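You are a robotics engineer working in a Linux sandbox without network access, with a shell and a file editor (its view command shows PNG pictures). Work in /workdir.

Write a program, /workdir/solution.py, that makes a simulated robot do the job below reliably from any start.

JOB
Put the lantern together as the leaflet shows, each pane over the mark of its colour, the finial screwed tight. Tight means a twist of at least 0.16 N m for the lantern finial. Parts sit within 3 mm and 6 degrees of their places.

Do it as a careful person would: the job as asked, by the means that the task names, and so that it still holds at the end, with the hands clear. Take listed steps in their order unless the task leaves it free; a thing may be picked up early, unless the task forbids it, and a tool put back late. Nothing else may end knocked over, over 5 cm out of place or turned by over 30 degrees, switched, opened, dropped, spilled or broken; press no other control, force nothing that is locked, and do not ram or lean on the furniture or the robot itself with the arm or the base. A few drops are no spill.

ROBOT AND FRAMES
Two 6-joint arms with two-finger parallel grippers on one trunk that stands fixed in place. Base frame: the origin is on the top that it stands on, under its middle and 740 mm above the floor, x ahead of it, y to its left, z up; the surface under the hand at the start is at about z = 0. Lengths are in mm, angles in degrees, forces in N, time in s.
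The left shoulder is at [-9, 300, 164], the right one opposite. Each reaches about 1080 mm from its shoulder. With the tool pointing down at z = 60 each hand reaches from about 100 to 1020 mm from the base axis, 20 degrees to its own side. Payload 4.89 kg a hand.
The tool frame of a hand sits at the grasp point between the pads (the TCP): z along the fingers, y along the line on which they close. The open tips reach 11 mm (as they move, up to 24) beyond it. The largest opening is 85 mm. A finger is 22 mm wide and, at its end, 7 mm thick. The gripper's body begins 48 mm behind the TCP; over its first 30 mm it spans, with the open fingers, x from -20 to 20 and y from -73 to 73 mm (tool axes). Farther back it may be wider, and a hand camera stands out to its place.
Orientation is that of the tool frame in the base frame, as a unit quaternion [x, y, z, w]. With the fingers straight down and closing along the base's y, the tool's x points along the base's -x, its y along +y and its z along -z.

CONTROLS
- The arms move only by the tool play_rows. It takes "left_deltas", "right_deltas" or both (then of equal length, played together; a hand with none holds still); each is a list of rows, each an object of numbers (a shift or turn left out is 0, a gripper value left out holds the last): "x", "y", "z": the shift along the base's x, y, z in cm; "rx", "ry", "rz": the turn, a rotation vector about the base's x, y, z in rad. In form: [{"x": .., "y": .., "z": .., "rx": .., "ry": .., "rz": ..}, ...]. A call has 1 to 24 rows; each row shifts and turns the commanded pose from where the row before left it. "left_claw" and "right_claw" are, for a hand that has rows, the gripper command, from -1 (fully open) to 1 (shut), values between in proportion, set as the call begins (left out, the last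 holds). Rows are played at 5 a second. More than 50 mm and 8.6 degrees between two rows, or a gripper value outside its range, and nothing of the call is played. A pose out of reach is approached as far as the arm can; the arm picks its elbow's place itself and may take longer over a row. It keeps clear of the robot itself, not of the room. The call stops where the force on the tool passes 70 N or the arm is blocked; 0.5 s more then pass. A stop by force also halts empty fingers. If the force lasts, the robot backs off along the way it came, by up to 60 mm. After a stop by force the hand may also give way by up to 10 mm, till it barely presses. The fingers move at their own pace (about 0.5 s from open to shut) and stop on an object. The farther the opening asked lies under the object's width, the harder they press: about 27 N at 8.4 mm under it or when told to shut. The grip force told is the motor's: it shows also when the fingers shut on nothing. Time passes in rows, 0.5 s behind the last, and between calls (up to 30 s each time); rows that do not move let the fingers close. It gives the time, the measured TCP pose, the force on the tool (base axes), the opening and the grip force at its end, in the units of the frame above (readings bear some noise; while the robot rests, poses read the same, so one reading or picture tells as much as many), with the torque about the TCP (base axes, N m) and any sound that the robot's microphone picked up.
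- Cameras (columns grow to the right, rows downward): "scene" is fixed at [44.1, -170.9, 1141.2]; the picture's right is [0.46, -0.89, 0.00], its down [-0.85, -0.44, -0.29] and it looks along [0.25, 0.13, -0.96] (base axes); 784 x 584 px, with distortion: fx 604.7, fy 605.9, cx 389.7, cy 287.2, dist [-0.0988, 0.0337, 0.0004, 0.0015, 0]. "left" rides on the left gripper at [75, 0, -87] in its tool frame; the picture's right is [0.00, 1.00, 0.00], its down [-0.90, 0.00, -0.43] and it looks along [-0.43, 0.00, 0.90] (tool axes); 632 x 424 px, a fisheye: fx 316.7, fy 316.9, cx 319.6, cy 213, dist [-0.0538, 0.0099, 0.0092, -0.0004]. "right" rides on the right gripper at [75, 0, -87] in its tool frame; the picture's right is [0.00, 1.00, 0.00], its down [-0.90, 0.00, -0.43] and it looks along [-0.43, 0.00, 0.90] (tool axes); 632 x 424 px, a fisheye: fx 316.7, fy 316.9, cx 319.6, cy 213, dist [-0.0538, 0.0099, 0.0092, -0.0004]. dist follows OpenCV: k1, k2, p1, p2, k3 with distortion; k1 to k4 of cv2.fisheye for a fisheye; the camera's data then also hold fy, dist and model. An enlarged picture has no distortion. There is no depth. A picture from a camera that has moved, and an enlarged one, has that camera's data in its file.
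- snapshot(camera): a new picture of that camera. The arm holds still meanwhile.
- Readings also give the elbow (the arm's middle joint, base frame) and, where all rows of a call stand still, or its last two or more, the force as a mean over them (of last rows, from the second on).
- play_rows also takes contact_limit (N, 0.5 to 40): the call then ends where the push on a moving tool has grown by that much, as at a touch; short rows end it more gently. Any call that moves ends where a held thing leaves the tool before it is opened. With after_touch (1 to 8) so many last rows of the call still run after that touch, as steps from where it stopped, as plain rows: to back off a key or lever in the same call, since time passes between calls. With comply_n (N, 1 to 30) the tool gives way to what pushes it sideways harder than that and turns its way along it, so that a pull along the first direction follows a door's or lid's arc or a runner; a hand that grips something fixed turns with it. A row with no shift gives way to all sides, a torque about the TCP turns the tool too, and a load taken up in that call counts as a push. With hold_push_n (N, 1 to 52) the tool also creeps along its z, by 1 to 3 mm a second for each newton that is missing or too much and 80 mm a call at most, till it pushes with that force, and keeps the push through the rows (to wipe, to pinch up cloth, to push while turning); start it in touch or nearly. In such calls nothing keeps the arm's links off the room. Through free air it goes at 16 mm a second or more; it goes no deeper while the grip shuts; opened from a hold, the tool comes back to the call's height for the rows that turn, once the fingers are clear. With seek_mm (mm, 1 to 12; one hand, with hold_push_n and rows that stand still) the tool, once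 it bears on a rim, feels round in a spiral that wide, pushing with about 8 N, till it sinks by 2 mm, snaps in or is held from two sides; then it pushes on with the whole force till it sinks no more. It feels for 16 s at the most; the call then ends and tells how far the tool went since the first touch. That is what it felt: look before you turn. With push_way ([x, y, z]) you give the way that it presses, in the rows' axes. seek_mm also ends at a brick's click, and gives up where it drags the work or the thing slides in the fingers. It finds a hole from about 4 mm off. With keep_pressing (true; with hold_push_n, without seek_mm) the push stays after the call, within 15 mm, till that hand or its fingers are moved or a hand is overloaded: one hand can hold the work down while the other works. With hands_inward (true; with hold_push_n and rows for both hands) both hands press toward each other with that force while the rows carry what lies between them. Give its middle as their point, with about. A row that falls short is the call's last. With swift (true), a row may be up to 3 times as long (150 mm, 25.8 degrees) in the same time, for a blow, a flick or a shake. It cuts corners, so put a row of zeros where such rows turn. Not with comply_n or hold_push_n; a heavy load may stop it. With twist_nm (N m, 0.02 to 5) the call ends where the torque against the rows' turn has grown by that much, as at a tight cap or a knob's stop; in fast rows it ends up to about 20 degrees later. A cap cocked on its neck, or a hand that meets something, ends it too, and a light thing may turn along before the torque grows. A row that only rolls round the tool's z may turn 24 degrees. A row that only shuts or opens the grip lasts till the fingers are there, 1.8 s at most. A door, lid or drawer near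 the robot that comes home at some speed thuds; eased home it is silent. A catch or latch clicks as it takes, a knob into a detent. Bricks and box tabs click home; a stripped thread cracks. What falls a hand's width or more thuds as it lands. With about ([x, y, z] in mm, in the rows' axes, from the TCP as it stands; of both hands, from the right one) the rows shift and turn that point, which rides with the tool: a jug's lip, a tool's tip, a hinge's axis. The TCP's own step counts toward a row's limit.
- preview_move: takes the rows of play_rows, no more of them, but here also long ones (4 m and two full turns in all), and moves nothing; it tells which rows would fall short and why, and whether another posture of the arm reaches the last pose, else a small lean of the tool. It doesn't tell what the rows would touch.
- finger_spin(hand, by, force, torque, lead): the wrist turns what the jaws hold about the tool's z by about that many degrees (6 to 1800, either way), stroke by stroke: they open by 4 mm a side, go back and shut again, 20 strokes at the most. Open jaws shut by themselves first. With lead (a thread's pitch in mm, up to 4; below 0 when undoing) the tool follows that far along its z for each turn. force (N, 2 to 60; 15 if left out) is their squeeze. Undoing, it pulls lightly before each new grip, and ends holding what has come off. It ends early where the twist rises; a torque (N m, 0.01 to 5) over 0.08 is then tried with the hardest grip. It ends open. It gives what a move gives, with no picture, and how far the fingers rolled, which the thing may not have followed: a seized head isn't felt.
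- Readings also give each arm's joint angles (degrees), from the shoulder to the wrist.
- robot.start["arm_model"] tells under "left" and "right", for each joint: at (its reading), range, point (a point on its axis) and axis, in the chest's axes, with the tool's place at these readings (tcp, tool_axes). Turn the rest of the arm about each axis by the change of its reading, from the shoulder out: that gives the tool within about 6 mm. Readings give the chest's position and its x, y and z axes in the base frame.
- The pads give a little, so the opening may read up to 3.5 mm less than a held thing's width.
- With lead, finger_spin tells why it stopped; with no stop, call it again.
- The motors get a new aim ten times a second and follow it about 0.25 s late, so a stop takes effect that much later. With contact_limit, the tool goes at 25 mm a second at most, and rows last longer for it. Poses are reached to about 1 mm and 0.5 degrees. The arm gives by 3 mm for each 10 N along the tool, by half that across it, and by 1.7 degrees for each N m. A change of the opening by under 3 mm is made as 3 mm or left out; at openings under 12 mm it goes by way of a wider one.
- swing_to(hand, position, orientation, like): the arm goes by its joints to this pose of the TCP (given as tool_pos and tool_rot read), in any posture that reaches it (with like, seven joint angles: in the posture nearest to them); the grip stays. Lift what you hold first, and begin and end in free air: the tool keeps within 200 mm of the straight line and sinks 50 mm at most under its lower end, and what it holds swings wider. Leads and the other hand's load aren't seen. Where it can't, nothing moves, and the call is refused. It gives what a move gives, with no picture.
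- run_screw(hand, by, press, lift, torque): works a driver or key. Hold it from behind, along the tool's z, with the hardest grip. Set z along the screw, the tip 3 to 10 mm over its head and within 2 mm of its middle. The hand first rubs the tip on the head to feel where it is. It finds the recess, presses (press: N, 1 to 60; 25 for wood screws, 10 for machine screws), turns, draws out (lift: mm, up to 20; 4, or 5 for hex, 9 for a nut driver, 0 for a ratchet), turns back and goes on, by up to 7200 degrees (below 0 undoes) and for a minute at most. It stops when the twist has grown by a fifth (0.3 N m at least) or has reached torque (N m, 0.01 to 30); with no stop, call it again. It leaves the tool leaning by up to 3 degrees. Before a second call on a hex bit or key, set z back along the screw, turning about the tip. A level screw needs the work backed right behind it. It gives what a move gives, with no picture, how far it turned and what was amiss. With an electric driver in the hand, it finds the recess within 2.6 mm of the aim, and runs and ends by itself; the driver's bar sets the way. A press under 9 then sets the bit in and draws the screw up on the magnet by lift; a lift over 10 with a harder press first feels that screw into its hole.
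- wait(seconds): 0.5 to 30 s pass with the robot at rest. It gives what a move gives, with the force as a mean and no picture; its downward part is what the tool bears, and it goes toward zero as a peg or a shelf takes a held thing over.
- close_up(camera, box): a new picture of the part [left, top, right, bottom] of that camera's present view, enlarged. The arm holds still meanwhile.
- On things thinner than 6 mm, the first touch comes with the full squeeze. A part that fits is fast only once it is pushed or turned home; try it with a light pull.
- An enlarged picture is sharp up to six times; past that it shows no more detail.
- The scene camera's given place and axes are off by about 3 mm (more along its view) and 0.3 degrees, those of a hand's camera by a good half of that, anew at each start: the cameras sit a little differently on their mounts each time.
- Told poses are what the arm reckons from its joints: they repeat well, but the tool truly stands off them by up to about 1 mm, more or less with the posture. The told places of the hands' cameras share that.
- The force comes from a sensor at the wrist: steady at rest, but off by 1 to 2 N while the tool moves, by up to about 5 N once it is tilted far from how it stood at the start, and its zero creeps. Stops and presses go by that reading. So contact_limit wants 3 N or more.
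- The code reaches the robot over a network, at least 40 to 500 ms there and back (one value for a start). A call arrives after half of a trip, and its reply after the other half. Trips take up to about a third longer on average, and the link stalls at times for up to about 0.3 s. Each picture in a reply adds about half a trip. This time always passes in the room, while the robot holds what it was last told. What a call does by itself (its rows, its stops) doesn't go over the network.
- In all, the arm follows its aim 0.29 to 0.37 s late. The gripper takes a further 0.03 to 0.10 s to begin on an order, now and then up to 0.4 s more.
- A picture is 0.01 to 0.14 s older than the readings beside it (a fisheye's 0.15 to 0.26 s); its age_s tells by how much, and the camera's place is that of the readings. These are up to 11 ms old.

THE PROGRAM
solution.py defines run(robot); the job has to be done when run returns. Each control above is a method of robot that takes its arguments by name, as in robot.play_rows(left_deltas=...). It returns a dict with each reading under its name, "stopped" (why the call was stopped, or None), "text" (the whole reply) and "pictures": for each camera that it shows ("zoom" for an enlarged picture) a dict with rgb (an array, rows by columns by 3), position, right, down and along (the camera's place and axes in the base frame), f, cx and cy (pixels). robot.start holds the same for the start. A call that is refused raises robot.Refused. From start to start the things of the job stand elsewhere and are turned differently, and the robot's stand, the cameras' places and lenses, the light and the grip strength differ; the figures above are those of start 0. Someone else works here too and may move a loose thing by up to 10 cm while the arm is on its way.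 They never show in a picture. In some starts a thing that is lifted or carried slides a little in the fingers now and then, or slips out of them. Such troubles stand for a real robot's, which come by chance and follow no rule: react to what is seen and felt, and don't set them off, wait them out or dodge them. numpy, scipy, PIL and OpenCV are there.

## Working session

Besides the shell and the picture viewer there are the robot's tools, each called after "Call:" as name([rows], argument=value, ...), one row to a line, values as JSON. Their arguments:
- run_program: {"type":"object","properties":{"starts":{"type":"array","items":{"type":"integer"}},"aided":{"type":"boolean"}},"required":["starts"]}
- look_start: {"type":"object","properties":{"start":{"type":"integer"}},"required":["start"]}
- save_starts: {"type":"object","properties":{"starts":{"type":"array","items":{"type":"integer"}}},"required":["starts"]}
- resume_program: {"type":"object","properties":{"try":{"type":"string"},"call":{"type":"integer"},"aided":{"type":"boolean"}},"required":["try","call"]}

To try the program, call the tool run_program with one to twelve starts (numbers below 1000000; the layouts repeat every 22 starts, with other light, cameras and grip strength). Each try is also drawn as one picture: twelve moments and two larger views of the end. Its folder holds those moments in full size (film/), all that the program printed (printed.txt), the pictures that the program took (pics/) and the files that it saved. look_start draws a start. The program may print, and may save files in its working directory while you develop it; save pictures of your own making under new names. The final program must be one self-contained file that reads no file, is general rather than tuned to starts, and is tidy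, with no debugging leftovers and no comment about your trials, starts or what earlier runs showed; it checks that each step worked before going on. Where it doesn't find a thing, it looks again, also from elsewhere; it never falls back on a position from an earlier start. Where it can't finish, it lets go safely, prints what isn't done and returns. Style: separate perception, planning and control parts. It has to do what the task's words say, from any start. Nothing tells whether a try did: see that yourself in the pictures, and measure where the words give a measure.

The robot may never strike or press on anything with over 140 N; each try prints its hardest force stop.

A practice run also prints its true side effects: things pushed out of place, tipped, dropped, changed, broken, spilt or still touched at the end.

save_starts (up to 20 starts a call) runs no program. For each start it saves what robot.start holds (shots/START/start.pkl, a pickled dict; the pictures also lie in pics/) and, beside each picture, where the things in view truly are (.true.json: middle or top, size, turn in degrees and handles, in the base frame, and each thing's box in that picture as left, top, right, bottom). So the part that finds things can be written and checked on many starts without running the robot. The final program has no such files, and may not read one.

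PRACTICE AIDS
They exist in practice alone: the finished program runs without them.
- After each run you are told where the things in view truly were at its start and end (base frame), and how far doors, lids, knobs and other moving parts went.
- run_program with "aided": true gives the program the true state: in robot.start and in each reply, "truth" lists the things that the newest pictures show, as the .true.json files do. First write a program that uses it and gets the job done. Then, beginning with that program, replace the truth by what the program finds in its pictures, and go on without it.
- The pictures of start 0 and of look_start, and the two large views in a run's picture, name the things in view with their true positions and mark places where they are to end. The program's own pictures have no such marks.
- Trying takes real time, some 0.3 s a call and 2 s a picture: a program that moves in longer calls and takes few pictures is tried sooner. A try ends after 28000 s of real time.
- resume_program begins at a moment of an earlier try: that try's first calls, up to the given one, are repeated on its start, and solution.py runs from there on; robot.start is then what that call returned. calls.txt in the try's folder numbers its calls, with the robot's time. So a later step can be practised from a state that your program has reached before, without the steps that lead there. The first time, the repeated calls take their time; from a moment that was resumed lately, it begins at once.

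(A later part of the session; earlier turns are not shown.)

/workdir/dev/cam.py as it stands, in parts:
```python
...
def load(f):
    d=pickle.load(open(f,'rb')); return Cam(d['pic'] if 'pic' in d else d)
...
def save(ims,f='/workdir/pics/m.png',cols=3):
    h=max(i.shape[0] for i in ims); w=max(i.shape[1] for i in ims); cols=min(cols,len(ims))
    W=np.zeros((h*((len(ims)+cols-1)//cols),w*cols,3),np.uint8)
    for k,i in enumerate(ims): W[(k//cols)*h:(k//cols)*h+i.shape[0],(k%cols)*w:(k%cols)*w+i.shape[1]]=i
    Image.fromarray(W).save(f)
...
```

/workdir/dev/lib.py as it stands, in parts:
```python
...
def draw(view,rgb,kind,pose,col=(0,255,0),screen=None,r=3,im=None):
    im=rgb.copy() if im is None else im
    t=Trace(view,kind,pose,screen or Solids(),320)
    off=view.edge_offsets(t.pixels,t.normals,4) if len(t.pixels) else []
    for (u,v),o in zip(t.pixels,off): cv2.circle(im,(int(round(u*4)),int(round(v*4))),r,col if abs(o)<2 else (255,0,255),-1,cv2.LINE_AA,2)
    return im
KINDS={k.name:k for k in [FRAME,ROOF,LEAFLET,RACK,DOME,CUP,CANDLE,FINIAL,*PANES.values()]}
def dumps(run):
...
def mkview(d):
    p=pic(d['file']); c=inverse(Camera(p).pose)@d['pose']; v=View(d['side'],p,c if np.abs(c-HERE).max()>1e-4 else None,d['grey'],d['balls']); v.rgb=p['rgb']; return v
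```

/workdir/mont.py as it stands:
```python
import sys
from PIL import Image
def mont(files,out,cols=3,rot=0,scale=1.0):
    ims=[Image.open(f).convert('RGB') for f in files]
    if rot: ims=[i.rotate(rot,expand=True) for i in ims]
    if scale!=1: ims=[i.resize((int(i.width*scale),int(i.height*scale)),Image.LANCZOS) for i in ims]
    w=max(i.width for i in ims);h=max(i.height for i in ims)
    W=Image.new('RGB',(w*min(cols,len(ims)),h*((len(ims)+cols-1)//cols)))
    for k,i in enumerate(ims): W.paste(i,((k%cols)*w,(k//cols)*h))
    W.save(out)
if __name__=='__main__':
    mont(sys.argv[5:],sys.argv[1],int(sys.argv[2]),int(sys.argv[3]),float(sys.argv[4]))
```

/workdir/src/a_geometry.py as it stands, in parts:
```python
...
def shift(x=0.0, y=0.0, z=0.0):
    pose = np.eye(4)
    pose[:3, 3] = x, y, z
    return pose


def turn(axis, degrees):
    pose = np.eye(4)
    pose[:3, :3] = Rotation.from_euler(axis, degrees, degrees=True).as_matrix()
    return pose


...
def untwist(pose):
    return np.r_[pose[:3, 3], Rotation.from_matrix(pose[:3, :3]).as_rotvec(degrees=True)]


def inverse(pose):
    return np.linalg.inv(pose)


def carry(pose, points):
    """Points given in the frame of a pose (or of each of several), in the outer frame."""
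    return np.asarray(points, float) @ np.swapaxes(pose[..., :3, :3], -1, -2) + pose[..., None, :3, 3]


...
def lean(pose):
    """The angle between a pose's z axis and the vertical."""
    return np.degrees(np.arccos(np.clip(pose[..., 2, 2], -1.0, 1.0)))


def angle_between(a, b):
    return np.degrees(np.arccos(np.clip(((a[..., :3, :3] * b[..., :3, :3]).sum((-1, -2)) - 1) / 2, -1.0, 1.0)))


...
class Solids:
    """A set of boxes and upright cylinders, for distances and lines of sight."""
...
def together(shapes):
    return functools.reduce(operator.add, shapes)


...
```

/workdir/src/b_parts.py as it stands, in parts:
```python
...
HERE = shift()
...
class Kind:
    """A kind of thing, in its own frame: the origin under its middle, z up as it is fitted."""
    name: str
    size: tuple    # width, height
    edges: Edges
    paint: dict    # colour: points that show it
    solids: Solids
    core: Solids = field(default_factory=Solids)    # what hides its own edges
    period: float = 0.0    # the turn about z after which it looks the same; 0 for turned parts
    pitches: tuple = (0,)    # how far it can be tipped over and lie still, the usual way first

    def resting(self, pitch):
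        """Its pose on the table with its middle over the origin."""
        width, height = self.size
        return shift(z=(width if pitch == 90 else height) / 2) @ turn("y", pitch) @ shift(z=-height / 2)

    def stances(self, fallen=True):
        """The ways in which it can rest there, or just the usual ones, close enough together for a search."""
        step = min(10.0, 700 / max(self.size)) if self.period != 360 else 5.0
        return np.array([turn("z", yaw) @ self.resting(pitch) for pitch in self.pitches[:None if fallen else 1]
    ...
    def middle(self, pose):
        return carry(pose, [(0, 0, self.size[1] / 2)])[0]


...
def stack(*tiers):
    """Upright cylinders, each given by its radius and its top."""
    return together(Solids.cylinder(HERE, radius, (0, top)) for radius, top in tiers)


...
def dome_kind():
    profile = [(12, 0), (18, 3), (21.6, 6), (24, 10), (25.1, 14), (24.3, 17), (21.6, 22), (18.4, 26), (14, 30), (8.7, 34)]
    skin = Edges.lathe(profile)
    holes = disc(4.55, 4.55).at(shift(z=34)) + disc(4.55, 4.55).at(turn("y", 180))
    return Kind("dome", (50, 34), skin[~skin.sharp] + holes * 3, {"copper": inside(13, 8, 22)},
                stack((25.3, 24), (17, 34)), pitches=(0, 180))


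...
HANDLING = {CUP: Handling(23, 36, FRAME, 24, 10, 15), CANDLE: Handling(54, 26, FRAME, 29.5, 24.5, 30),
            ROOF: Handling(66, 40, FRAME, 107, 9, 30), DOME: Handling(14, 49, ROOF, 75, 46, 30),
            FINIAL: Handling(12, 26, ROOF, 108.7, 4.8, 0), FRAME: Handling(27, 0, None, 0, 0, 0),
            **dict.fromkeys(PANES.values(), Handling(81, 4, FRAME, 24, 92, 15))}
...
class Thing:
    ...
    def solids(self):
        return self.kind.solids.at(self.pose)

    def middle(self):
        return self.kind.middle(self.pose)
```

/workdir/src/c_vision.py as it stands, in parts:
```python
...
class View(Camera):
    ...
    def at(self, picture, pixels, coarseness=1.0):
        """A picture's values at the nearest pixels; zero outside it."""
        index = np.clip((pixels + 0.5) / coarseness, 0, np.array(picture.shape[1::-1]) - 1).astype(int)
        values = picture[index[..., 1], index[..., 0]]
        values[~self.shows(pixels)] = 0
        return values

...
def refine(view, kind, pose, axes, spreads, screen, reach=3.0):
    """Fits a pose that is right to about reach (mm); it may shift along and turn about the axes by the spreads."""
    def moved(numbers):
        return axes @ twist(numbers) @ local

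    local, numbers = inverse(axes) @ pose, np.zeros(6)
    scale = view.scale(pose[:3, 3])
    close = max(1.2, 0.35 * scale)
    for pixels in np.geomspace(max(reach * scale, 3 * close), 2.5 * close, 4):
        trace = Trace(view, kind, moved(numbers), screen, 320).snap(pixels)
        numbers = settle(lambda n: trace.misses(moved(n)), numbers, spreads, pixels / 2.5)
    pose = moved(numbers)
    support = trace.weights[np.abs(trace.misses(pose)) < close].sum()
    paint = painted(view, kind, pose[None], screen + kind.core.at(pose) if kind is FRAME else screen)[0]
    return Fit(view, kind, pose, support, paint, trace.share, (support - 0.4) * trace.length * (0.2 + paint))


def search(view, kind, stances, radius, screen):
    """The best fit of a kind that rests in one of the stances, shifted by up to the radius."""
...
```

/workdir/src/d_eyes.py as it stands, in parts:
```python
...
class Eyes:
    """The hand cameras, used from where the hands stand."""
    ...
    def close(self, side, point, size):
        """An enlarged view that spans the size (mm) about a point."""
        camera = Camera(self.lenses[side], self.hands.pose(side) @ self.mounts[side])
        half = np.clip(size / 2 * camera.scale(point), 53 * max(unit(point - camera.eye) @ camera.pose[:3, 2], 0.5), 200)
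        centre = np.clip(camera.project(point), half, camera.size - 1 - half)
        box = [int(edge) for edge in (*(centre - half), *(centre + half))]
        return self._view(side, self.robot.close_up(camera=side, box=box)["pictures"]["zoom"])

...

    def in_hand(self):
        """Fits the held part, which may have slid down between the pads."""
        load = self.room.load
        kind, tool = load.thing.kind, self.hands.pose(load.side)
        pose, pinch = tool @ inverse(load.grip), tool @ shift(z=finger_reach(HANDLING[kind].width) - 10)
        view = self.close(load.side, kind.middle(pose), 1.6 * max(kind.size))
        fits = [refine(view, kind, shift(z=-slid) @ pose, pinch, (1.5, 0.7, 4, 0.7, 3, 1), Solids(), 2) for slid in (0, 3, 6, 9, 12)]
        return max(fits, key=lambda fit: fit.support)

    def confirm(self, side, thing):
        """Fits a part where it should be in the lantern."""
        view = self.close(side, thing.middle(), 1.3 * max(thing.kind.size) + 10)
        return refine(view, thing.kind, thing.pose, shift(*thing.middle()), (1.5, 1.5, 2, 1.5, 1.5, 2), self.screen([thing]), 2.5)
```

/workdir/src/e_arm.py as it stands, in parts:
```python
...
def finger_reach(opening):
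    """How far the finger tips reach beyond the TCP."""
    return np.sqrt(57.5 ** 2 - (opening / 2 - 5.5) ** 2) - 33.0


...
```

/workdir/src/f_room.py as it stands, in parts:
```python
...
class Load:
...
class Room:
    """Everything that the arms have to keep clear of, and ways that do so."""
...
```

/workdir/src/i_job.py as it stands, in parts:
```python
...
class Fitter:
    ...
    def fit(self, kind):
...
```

```bash
cd /workdir && python3 dev/rev.py runs/033_start{205,187,210,191,192} | cut -c1-190; sed -n '/PICK candle/,$p' runs/033_start190/log.txt | head -50 | cut -c1-170; tail -8 runs/033_start190/log.txt | cut -c1-170
```

```text
===== runs/033_start205 [425] END t=2139
[62] survey done; bad searches 5
[85]   measure candle [326.6, -238.4, 33.1] yaw4.1 lean0.0 s0.75 p1.00 v1.00 m93 GOOD pic85 err[2.6, -0.4, -0.4] T(yaw141 tilt0)
[94]   in_hand d[-1.8, -0.1, 2.8, -0.2, 0.2, 0.0] candle [240.7, 174.2, 173.7] yaw4.5 lean0.4 s0.77 p0.90 v0.85 m96 GOOD pic94 err[0.7, 0.2, 2.2] T(yaw142 tilt0)
[249]   sink h90.9 green pane
[261]   confirm d[0.0, -0.0, -0.1] green pane [237.0, 236.9, 69.4] yaw4.3 lean0.0 s1.00 p1.00 v0.22 m53 bad pic261 err[0.0, 0.9, -0.6] T(yaw-176 tilt0)
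[347]   in_hand d[-1.3, 0.1, 1.1, -0.0, 0.3, -0.0] dome [243.1, 173.2, 269.9] yaw4.4 lean0.4 s0.40 p0.97 v0.90 m1 bad pic347 err[0.1, 0.2, -2.1] T(yaw-139 tilt0)
[356]   confirm d[-1.9, -0.6, 4.0] dome [242.7, 172.5, 203.2] yaw4.8 lean1.7 s0.73 p0.95 v0.88 m87 GOOD pic356 err[-0.3, -0.5, 4.2] T(yaw-139 tilt0)
[358]   confirm d[0.1, -0.1, 2.7] dome [244.7, 173.0, 201.9] yaw4.7 lean1.9 s0.49 p0.98 v0.87 m24 bad pic358 err[1.7, -0.0, 2.9] T(yaw-139 tilt0)
[361]   confirm d[0.3, -0.6, 2.4] dome [244.9, 172.5, 201.6] yaw4.7 lean0.8 s0.73 p0.98 v0.86 m86 GOOD pic361 err[1.9, -0.5, 2.6] T(yaw-139 tilt0)
[361] PICK none
[366]   measure finial [81.5, -15.1, 13.0] yaw173.1 lean90.0 s0.31 p0.00 v0.21 m-1 bad pic366 err[-3.5, -13.1, 0.0] T(yaw-136 tilt90)
[369]   !_fetch Setback no way to fit it is known
[380]   in_hand d[1.6, -0.2, 0.9, -0.3, 0.1, -0.1] finial [429.6, -59.7, 81.3] yaw120.1 lean90.4 s0.93 p0.92 v0.91 m92 GOOD pic380 err[-0.4, 0.3, -2.7] T(yaw106 tilt90)
[62]cup:r [80]candle:l [104]red:l [126]red:r [150]yellow:l [174]yellow:l30~ [190]yellow:l [211]green:l [231]green:r15 [263]blue:l [287]blue:r15 [310]roof:l [334]dome:l [369]finial:r120~ [385
===== runs/033_start187 [409] END t=1886
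[112] survey done; bad searches 36
[396]   in_hand d[1.1, 0.1, -3.4, -0.6, -1.4, -0.0] finial [344.9, 4.2, 302.1] yaw-50.9 lean1.6 s0.73 p0.89 v0.83 m74 GOOD pic396 err[-0.1, -0.8, -1.9] T(yaw-79 tilt1)
[112]cup:l [132]candle:l [151]red:l [176]red:r [198]yellow:r [219]yellow:r [241]green:r [261]green:l [284]blue:l [304]blue:l [325]roof:l [347]dome:r [369]finial:l50~ [386]finial:l
===== runs/033_start210 [390] END t=1866
[72] survey done; bad searches 16
[132]   sink h23.2 red pane
[137]   sink h4.0 red pane
[248]   sink h37.1 green pane
[253]   sink h18.7 green pane
[258]   sink h4.0 green pane
[337]   in_hand d[-1.1, 0.3, 0.8, -0.4, -0.1, -0.0] dome [232.8, -153.7, 268.8] yaw-2.5 lean0.9 s0.60 p0.96 v0.97 m60 GOOD pic337 err[-2.2, 0.3, 0.8] T(yaw-25 tilt1)
[358]   in_hand d[1.2, 0.1, -0.4, 0.3, -0.1, -0.1] finial [471.0, 158.7, 89.9] yaw-29.9 lean0.5 s0.89 p0.97 v0.95 m104 GOOD pic358 err[2.0, -1.3, -0.1] T(yaw151 tilt0)
[72]cup:r [91]candle:r [113]red:r [140]red:r [160]yellow:r [182]yellow:l [205]green:r [230]green:r [261]blue:r [283]blue:r [303]roof:r [326]dome:r [346]finial:r40~ [363]finial:l
===== runs/033_start191 [392] END t=2001
[57] survey done; bad searches 5
[57]cup:r30~ [72]cup:r [90]candle:r [111]red:r [133]red:l [156]yellow:r [179]yellow:l [202]green:l [223]green:l [244]blue:r [269]blue:l [291]roof:r [314]dome:r [334]finial:r90~ [349]finial:l
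===== runs/033_start192 [412] END t=2028
[65] survey done; bad searches 9
[143]   sink h90.6 red pane
[147]   sink h90.2 red pane
[151]   sink h90.5 red pane
[158]   sink h19.3 red pane
[185]   sink h30.0 yellow pane
[254]   sink h5.1 green pane
[266]   measure frame [221.6, 14.7, 57.8] yaw93.3 lean0.0 s0.96 p1.00 v0.75 m351 GOOD pic266 err[-0.4, -2.3, -0.2] T(yaw-87 tilt0)
[271]   sink h90.6 blue pane
[275]   sink h90.9 blue pane
[279]   sink h90.9 blue pane
[287]   sink h20.9 blue pane
[329]   measure frame [221.7, 14.6, 57.8] yaw93.2 lean0.0 s0.99 p1.00 v0.68 m288 GOOD pic329 err[-0.3, -2.4, -0.2] T(yaw-87 tilt0)
[331]   in_hand d[-0.7, 0.1, -3.9, 0.1, 1.2, -0.3] roof [223.0, 17.4, 233.5] yaw47.8 lean1.3 s0.30 p0.93 v0.79 m-106 bad pic331 err[-1.0, -1.6, -2.5] T(yaw48 tilt5)
[360]   confirm d[-0.8, -0.4, 3.8] dome [221.5, 14.5, 202.6] yaw17.7 lean1.8 s0.75 p0.98 v0.88 m94 GOOD pic360 err[-1.5, -2.5, 3.6] T(yaw-94 tilt0)
[362]   confirm d[-0.3, -0.3, 3.1] dome [222.0, 14.6, 201.9] yaw17.7 lean0.3 s0.72 p0.96 v0.88 m84 GOOD pic362 err[-1.0, -2.4, 2.9] T(yaw-94 tilt0)
[365]   confirm d[0.9, 0.1, 6.2] dome [223.2, 15.0, 205.0] yaw17.6 lean1.1 s0.81 p0.94 v0.86 m105 GOOD pic365 err[0.2, -2.0, 6.0] T(yaw-94 tilt0)
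[368]   confirm d[0.4, -1.0, 6.2] dome [222.7, 13.8, 204.9] yaw17.7 lean0.9 s0.77 p0.99 v0.87 m99 GOOD pic368 err[-0.3, -3.2, 5.9] T(yaw-94 tilt0)
[382]   in_hand d[2.0, 0.1, -1.2, -0.2, -0.3, 0.1] finial [471.0, -282.0, 88.7] yaw-75.1 lean0.5 s0.91 p0.95 v0.97 m110 GOOD pic382 err[0.0, -3.0, -0.3] T(yaw105 tilt0)
[398]   measure roof [222.0, 14.5, 167.3] yaw47.7 lean0.0 s0.93 p1.00 v0.66 m458 GOOD pic398 err[-1.0, -2.5, -0.7] T(yaw48 tilt0)
[65]cup:l [85]candle:l [105]red:l [126]red:r [166]yellow:r [192]yellow:l [214]green:l [234]green:r [257]blue:r [294]blue:l [316]roof:r [339]dome:r [371]finial:r40~ [387]finial:r
[77] PICK candle left at [204.0, -412.0, 33.0] tilt0 cost-1 q[71.0, 56.0, 47.0, 103.0, 90.0, -61.0] t=200
[79]   measure candle [203.9, -411.6, 33.4] yaw3.2 lean0.0 s0.95 p1.00 v1.00 m136 GOOD pic79 err[-0.1, -0.6, -0.1] T(yaw-81 tilt0)
[80]   slide off[0.4, -0.3, 0.2] 0.41
[83]     feel left touched=False off[-0.6, 0.1, -0.6] F[-0.3, 0.0, 0.7]
[84]   grip 0 -> 25.6
[85]   slide off[0.3, 0.4, 0.3] 0.32
[85] PUT final=True [203.0, -9.0, 30.0] lean0 cost-10 q[54.0, 4.0, 126.0, 130.0, 90.0, 11.0]
[87]   measure frame [203.5, -8.6, 58.2] yaw-178.5 lean0.0 s0.91 p1.00 v0.88 m443 GOOD pic87 err[0.5, 0.4, 0.2] T(yaw1 tilt0)
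[88]   in_hand d[-2.0, 0.0, -15.0, -0.5, 1.8, 0.0] candle [203.0, -7.5, 156.3] yaw-43.3 lean2.1 s0.52 p0.90 v0.91 m31 GOOD pic88 err[0.1, 0.4, 4.8] T(yaw13 tilt1)
[89]   slide off[0.1, -0.5, -0.2] 0.30
[91]     feel left touched=False off[0.2, -0.3, -0.6] F[0.1, -0.1, 0.1]
[92]     feel left touched=True off[0.6, -0.4, 32.1] F[-0.5, 0.4, 0.4]
[93]     feel left touched=True off[0.3, -0.3, 32.1] F[-0.2, 0.6, 0.3]
[93]   sink h29.1 candle
[94]   in_hand d[-0.8, 0.0, -11.2, -0.2, 0.3, -0.0] candle [204.4, -9.8, 95.6] yaw-43.8 lean1.6 s0.33 p0.83 v0.87 m-16 bad pic94 err[0.3, 0.2, 9.1] T(yaw13 tilt2)
[96]     feel left touched=False off[-0.1, 0.1, 0.5] F[-0.2, 0.4, -0.7]
[98]     feel left touched=True off[-0.8, 0.1, 22.6] F[0.1, 0.4, 1.3]
[99]     feel left touched=True off[0.1, -0.1, 22.6] F[0.1, 0.7, 1.0]
[99]   sink h19.6 candle
[101]     feel left touched=False off[0.8, 0.2, -0.4] F[1.5, 0.6, -0.7]
[102]     feel left touched=True off[0.9, 0.0, 22.7] F[0.5, 0.1, 0.8]
[103]     feel left touched=True off[0.1, -0.1, 22.7] F[0.6, 0.0, 0.6]
[103]   sink h19.7 candle
[105]     feel left touched=False off[-0.4, -0.2, -0.2] F[0.3, -0.2, -0.4]
[106]     feel left touched=True off[-0.3, -0.5, 22.6] F[0.5, 0.0, 1.0]
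[107]     feel left touched=True off[0.1, 0.0, 22.6] F[0.5, 0.2, 1.1]
[107]   sink h19.6 candle
[109]     feel left touched=False off[-0.1, 0.4, 0.2] F[-0.4, 0.5, -0.4]
[110]     feel left touched=True off[0.1, 0.6, 22.4] F[-0.9, 0.6, 1.2]
[111]     feel left touched=True off[0.1, -0.1, 22.4] F[-0.6, 0.5, 1.3]
[111]   sink h19.4 candle
[113]     feel left touched=False off[-0.0, 0.3, -0.3] F[1.2, 1.0, 0.4]
[114]     feel left touched=True off[0.2, 0.2, 22.7] F[0.5, 1.0, 1.3]
[115]     feel left touched=True off[0.0, -0.1, 22.7] F[0.5, 0.8, 1.6]
[115]   sink h19.7 candle
[117]     feel left touched=False off[-0.4, -0.1, -0.4] F[0.4, -0.2, -0.8]
[118]     feel left touched=True off[-0.4, -0.1, 22.5] F[0.1, 0.1, 0.1]
[119]     feel left touched=True off[0.0, 0.0, 22.5] F[0.4, 0.3, 0.7]
[119]   sink h19.5 candle
[120]   in_hand d[-0.9, 0.6, -6.0, 0.6, -0.1, 0.0] candle [203.2, -6.2, 76.3] yaw-43.7 lean0.3 s0.28 p0.78 v0.89 m-28 bad pic120 err[0.2, 0.8, 13.8] T(yaw13 tilt1)
[122]     feel left touched=False off[-0.3, -0.5, -0.3] F[-3.0, -1.1, 0.3]
[123]     feel left touched=True off[-0.5, -0.7, 22.4] F[0.1, 0.4, 0.9]
[124]     feel left touched=True off[0.1, 0.1, 22.5] F[-0.1, -0.4, 1.3]
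[124]   sink h19.5 candle
[126]     feel left touched=False off[1.1, 0.4, 1.1] F[1.8, 1.3, -1.1]
[127]     feel left touched=True off[0.9, 0.6, 22.6] F[0.0, 0.0, 0.9]
[128]     feel left touched=True off[0.1, -0.1, 22.6] F[0.2, 0.1, 1.0]
[128]   sink h19.6 candle
[130]     feel left touched=False off[-0.1, -0.2, -0.3] F[1.4, -0.5, -0.2]
[131]     feel left touched=True off[0.2, -0.4, 22.6] F[1.2, -0.4, -0.1]
[991]     feel left touched=False off[-0.6, -0.1, -0.5] F[-0.2, -0.4, -0.4]
[992]     feel left touched=True off[-0.4, -0.1, 22.3] F[-0.1, -0.1, 0.5]
[993]     feel left touched=True off[0.0, 0.0, 22.3] F[-0.2, -0.2, 0.6]
[993]   sink h19.3 candle
[994]   in_hand d[-0.9, 1.0, -11.9, 0.4, 0.5, -0.0] candle [508.7, 243.3, 40.4] yaw15.1 lean0.7 s0.35 p0.85 v0.90 m-13 bad pic994 err[0.7, 0.3, 6.9] T(yaw71 tilt1)
[995]   slide off[-0.2, 0.5, 0.1] 0.44
[995]   !_place Setback it does not go home
[997] END t=2687
```

```bash
cd /workdir && grep -h "calibration" runs/033_start192/log.txt; grep "measure frame" runs/033_start192/log.txt | sed 's/.*yaw\([-0-9.]*\) lean.*pic\([0-9]*\) err\(\[.*\]\).*/\2:\3/' | tr '\n' ' '; python3 -c "
import json,glob
d=json.load(open(sorted(glob.glob('shots/0/pics/*scene*.true.json'))[0])); print([(t['name'],t['size']) for t in d['things'] if 'pane' not in t['name']])"
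cat > dev/drawlog.py <<'EOF'
"""python3 dev/drawlog.py cols scale run:n,n  draw the logged in_hand/confirm fits (re-run)"""
exec(open('/workdir/dev/lib2.py').read())
import re
from mont import mont
fs=[]
for a in sys.argv[3:]:
    r,ns=a.split(':'); run=glob.glob(f'/workdir/runs/{r}')[0]; D=dumps(run)
    for n in map(int,ns.split(',')):
        d=D[n]; v=mkview(d)
        l=[l for l in open(run+'/log.txt') if l.startswith(f'[{n}]') and re.search('in_hand|confirm',l)][0]
        kind=KINDS[re.search(r'\] ([a-z ]+) \[',l[8:])[1]]
        if 'in_hand' in l:
            side,_,grip,tool=d['load']; pose=tool@inverse(grip); pinch=tool@shift(z=finger_reach(HANDLING[kind].width)-10)
            f=max([refine(v,kind,shift(z=-s)@pose,pinch,(1.5,.7,4,.7,3,1),Solids(),2) for s in range(0,22,3)],key=lambda f:f.support); scr=Solids()
        else:
            nm,pose,_=d['things'][-1]; scr=together([Solids()]+[KINDS[a].solids.at(p) for a,p,_ in d['things'][:-1]])
            f=refine(v,kind,pose,shift(*kind.middle(pose)),(1.5,1.5,2,1.5,1.5,2),scr,2.5)
        print(a,n,kind.name,np.round(untwist(inverse(pose)@f.pose),1),f's{f.support:.2f} p{f.paint:.2f} v{f.share:.2f}')
        fn=f'/workdir/pics/r{len(fs)}.png'; Image.fromarray(draw(v,v.rgb,kind,f.pose,screen=scr,r=4)).save(fn); fs.append(fn)
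mont(fs,'/workdir/pics/m.png',int(sys.argv[1]),0,float(sys.argv[2]))
EOF
python3 dev/drawlog.py 3 0.7 033_start205:347,356 033_start192:365,331 033_start190:88,120
```

```text
[27] calibration [-0.89, -0.02, -0.53, 0.02, -0.0, 0.04] [222.9, 18.7, -0.0]
[38] calibration [0.13, 0.73, 0.96, 0.04, 0.01, 0.0] [222.2, 16.4, 0.0]
21:[-0.2, 1.6, 1.1] 24:[-0.1, -0.2, 0.9] 27:[0.8, 0.5, 0.7] 30:[-1.6, -1.8, 0.1] 34:[-0.0, -1.3, 0.2] 38:[-0.9, -0.7, 0.2] 75:[-0.7, 0.6, -0.1] 95:[-0.2, 0.7, -0.1] 115:[-0.2, 0.8, -0.1] 138:[-1.1, -1.7, -0.2] 177:[-1.2, -1.8, -0.2] 203:[0.5, 0.6, -0.2] 223:[0.6, 1.0, -0.2] 244:[-0.4, -1.6, -0.2] 266:[-0.4, -2.3, -0.2] 305:[0.6, 0.1, -0.2] 327:[-11.4, -11.9, 0.0] 329:[-0.3, -2.4, -0.2] [('lantern frame', [156.0, 156.0, 116.0]), ('lantern roof', [146.0, 146.0, 121.0]), ('lantern candle', [26.0, 26.0, 71.0]), ('candle cup', [36.0, 36.0, 30.0]), ('lantern dome', [51.0, 48.0, 34.0]), ('lantern finial', [26.0, 26.0, 39.0]), ('leaflet', [420.0, 193.0, 265.0])]
033_start205:347,356 347 dome [-1.3  0.1  1.1 -0.   0.3 -0. ] s0.40 p0.97 v0.90
033_start205:347,356 356 dome [-1.5 -0.4  4.  -0.1 -1.7  0. ] s0.73 p0.95 v0.88
033_start192:365,331 365 dome [ 0.7 -0.4  6.2 -0.8  0.7 -0. ] s0.81 p0.94 v0.86
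033_start192:365,331 331 roof [-0.7  0.1 -3.9  0.1  1.2 -0.3] s0.30 p0.93 v0.79
033_start190:88,120 88 candle [ -0.8  -0.  -18.2  -0.6   0.4  -0. ] s0.79 p0.93 v0.93
033_start190:88,120 120 candle [ -0.1   0.4 -18.4  -0.4  -0.   -0. ] s0.60 p0.88 v0.90
```

View /workdir/pics/m.png

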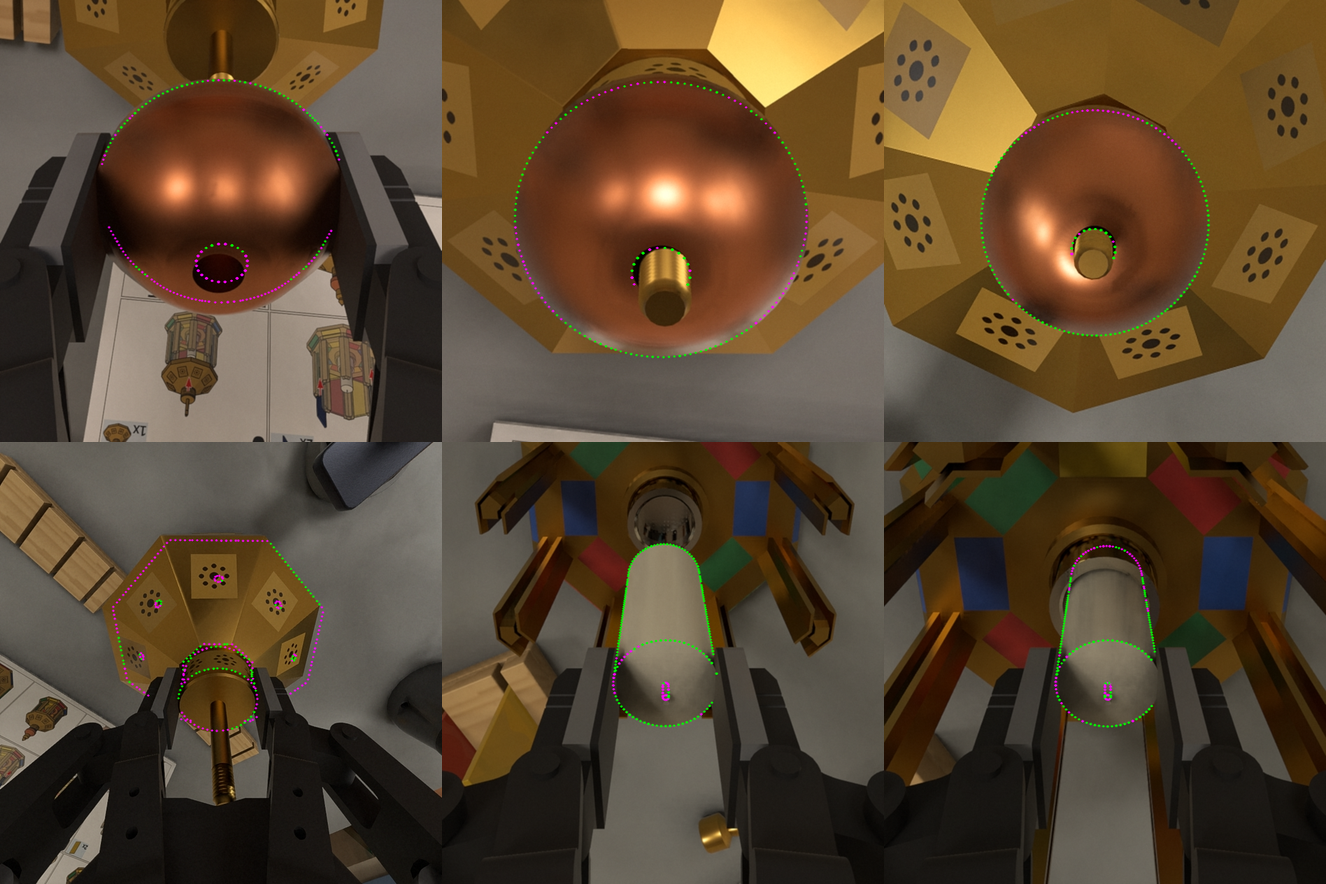

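```bash
cd /workdir && python3 - <<'EOF'
p='src/b_parts.py'; s=open(p).read()
s=s.replace('''    pitches: tuple = (0,)    # how far it can be tipped over and lie still, the usual way first
''','''    pitches: tuple = (0,)    # how far it can be tipped over and lie still, the usual way first
    blur: float = 0.35    # how far off its edges may show
''')
s=s.replace("profile = [(12, 0), (18, 3), (21.6, 6), (24, 10), (25.1, 14), (24.3, 17), (21.6, 22), (18.4, 26), (14, 30), (8.7, 34)]",
"profile = [(12.5, 0), (18.5, 3), (22, 6), (24.4, 10), (25.5, 14), (24.7, 17), (22, 22), (18.9, 26), (14.5, 30), (9.3, 34)]")
s=s.replace("stack((25.3, 24), (17, 34)), pitches=(0, 180))","stack((25.5, 24), (17, 34)), pitches=(0, 180), blur=0.7)")
open(p,'w').write(s)
p='src/c_vision.py'; s=open(p).read()
s=s.replace("close = max(1.2, 0.35 * scale)","close = max(1.2, kind.blur * scale)")
open(p,'w').write(s)
p='src/d_eyes.py'; s=open(p).read()
a=s.index("    def in_hand"); b=s.index("    def confirm")
s=s[:a]+'''    def in_hand(self):
        """Fits the held part, which may have slid and swung between the pads."""
        load = self.room.load
        kind, tool = load.thing.kind, self.hands.pose(load.side)
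        pose, pinch = tool @ inverse(load.grip), tool @ shift(z=finger_reach(HANDLING[kind].width) - 10)
        view = self.close(load.side, kind.middle(pose), 1.6 * max(kind.size) + 20)
        guesses = [pinch @ turn("y", swung) @ inverse(pinch) @ shift(z=-slid) @ pose
                   for slid in range(-3, 22, 3) for swung in (0, -5, 5)]
        fits = [refine(view, kind, guess, pinch, (1.5, 0.7, 4, 0.7, 3, 1), Solids(), 2) for guess in guesses]
        return max(fits, key=lambda fit: fit.support - 0.01 * angle_between(fit.pose, pose))

'''+s[b:]
open(p,'w').write(s)
EOF
cat > dev/t17.py <<'EOF'
"""re-run in_hand / confirm of logged runs and compare with truth"""
exec(open('/workdir/dev/lib2.py').read())
import re,collections
NM={'cup':'candle cup'}
res=collections.defaultdict(list)
class H:
    def __init__(s,t): s.t=t
    def pose(s,side): return s.t
for run in sys.argv[1:]:
    D=dumps(run); seen=0
    for l in open(run+'/log.txt'):
        m=re.match(r'\[(\d+)\]   (in_hand|confirm) d\[.*?\] ([a-z ]+) \[',l)
        if not m or 'pane' in m[3]: continue
        if m[3]=='candle':
            seen+=1
            if seen>6: continue
        d=D[int(m[1])]; v=mkview(d); kind=KINDS[m[3]]
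        E=Eyes.__new__(Eyes); E.close=lambda *a:v; E.room=Room.__new__(Room)
        if m[2]=='in_hand':
            side,_,grip,tool=d['load']; E.hands=H(tool); E.room.load=Load(side,Thing(kind,HERE),grip); pose=tool@inverse(grip); f=E.in_hand()
        else:
            pose=d['things'][-1][1]; E.screen=lambda w:together([Solids()]+[KINDS[a].solids.at(p) for a,p,_ in d['things'][:-1]]); f=E.confirm('',Thing(kind,pose))
        t=[t for t in d['truth'] if t['name']==NM.get(m[3],'lantern '+m[3])]
        c=carry(f.pose,[(0,0,{'candle':35.5}.get(m[3],kind.size[1]/2))])[0]
        if t: res[m[2],m[3]].append((f.support,c-t[0]['centre'],lean(f.pose),t[0]['tilt'],untwist(inverse(pose)@f.pose),f'{run[-3:]}:{m[1]}',f.good))
for k in sorted(res):
    r=res[k]; print(k,len(r),'support',np.round(np.percentile([x[0] for x in r],[0,10,50]),2),'err z mean/sd',np.round([np.mean([x[1][2] for x in r]),np.std([x[1][2] for x in r])],1))
    for x in r:
        if not x[6] or abs(x[1][2])>2.5 or abs(x[2]-x[3])>2: print('    ',x[5],f's{x[0]:.2f}',np.round(x[1],1),f'lean{x[2]:.1f} T{x[3]}','d',np.round(x[4],1))
EOF
(python3 dev/t17.py runs/032_start1{77,81,83,84,86} > /tmp/a.txt & python3 dev/t17.py runs/033_* > /tmp/b.txt; wait); cat /tmp/a.txt /tmp/b.txt
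```

```text
('confirm', 'candle') 5 support [0.92 0.92 0.92] err z mean/sd [1.2 0.2]
('confirm', 'cup') 5 support [0.97 0.97 0.98] err z mean/sd [-0.6  0.2]
('confirm', 'dome') 5 support [0.72 0.77 0.87] err z mean/sd [1.2 0.9]
('confirm', 'finial') 4 support [0.85 0.85 0.87] err z mean/sd [-0.1  0.2]
('confirm', 'roof') 5 support [0.8  0.81 0.83] err z mean/sd [-0.7  0.2]
('in_hand', 'candle') 5 support [0.65 0.7  0.81] err z mean/sd [1.9 0.3]
('in_hand', 'cup') 6 support [0.92 0.93 0.95] err z mean/sd [-1.   0.4]
('in_hand', 'dome') 7 support [0.72 0.77 0.86] err z mean/sd [1.6 0.4]
     181:388 s0.72 [-2.1  2.8  1.1] lean2.0 T0 d [-1.8  0.1  0.8 -0.2  1.9 -0. ]
     183:381 s0.87 [-2.8 -0.2  1.1] lean2.1 T0 d [-2.6 -0.4  0.9  0.1  2.  -0. ]
     186:331 s0.91 [-2.8  0.4  1.7] lean2.3 T0 d [-2.5  0.7  1.2 -0.2  2.3  0. ]
('in_hand', 'finial') 8 support [0.55 0.6  0.78] err z mean/sd [-0.6  1.5]
     177:410 s0.62 [-0.7  1.3  1.1] lean3.2 T1 d [ 1.3  1.2  1.8 -0.4 -2.8 -0.1]
     181:425 s0.74 [ 2.2  0.2 -3.4] lean0.4 T0 d [ 1.  -0.5 -3.6 -0.1  0.5  0. ]
('in_hand', 'roof') 5 support [0.78 0.79 0.8 ] err z mean/sd [-0.3  0.2]
('confirm', 'candle') 5 support [0.91 0.91 0.93] err z mean/sd [1.3 0.3]
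('confirm', 'cup') 6 support [0.98 0.98 0.98] err z mean/sd [-0.5  0.2]
('confirm', 'dome') 11 support [0.58 0.79 0.94] err z mean/sd [1.7 1. ]
     205:358 s0.94 [ 1.4 -0.4  2.9] lean0.9 T0 d [-0.  -0.5  2.7 -0.2 -0.9 -0. ]
     205:361 s0.97 [ 1.3 -0.5  2.8] lean0.9 T0 d [-0.6 -0.5  2.6 -0.1  0.9 -0. ]
('confirm', 'finial') 5 support [0.81 0.83 0.87] err z mean/sd [0.2 0.3]
('confirm', 'roof') 5 support [0.82 0.83 0.84] err z mean/sd [-0.6  0.1]
('in_hand', 'candle') 11 support [0.6  0.6  0.78] err z mean/sd [1.6 0.3]
('in_hand', 'cup') 7 support [0.89 0.92 0.95] err z mean/sd [-0.9  0.3]
('in_hand', 'dome') 5 support [0.82 0.83 0.84] err z mean/sd [0.9 0.6]
('in_hand', 'finial') 12 support [0.73 0.74 0.75] err z mean/sd [-0.8  0.8]
('in_hand', 'roof') 5 support [0.3 0.5 0.8] err z mean/sd [-0.6  0.9]
     192:331 s0.30 [-1.  -1.6 -2.5] lean1.3 T5 d [-0.7  0.1 -3.9  0.1  1.2 -0.3]
```

```bash
cd /workdir && ls src dev && wc -l src/*.py && cat build.sh
```

```text
dev:
base.py
cal0.pkl
cam.py
collect1.py
drawlog.py
exp1.py
exp2.py
exp3.py
exp4.py
exp5.py
exp6.py
exp7.py
exp8.py
exp9.py
exp_common.py
kin.py
lay0.py
layouts.json
lib.py
lib2.py
log.py
ov.py
par.sh
plan_view.py
racks.pkl
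refit.py
research.py
rev.py
rsum.py
show.py
slist.py
srev.py
start0.py
t1.py
t10.py
t11.py
t12.py
t13.py
t14.py
t15.py
t16.py
t17.py
t2.py
t3.py
t4.py
t5.py
t6.py
t7.py
t9.py
t_kin.py
t_prev.py
tmp_parts.py

src:
a_geometry.py
b_parts.py
c_vision.py
d_eyes.py
e_arm.py
f_room.py
g_plan.py
h_control.py
i_job.py
  237 src/a_geometry.py
  163 src/b_parts.py
  327 src/c_vision.py
   91 src/d_eyes.py
  109 src/e_arm.py
  174 src/f_room.py
  235 src/g_plan.py
  161 src/h_control.py
  296 src/i_job.py
 1793 total
#!/bin/bash
cd /workdir && cat src/[a-z]_*.py "$@" > solution.py && python3 -c "import ast;ast.parse(open('solution.py').read())"
```

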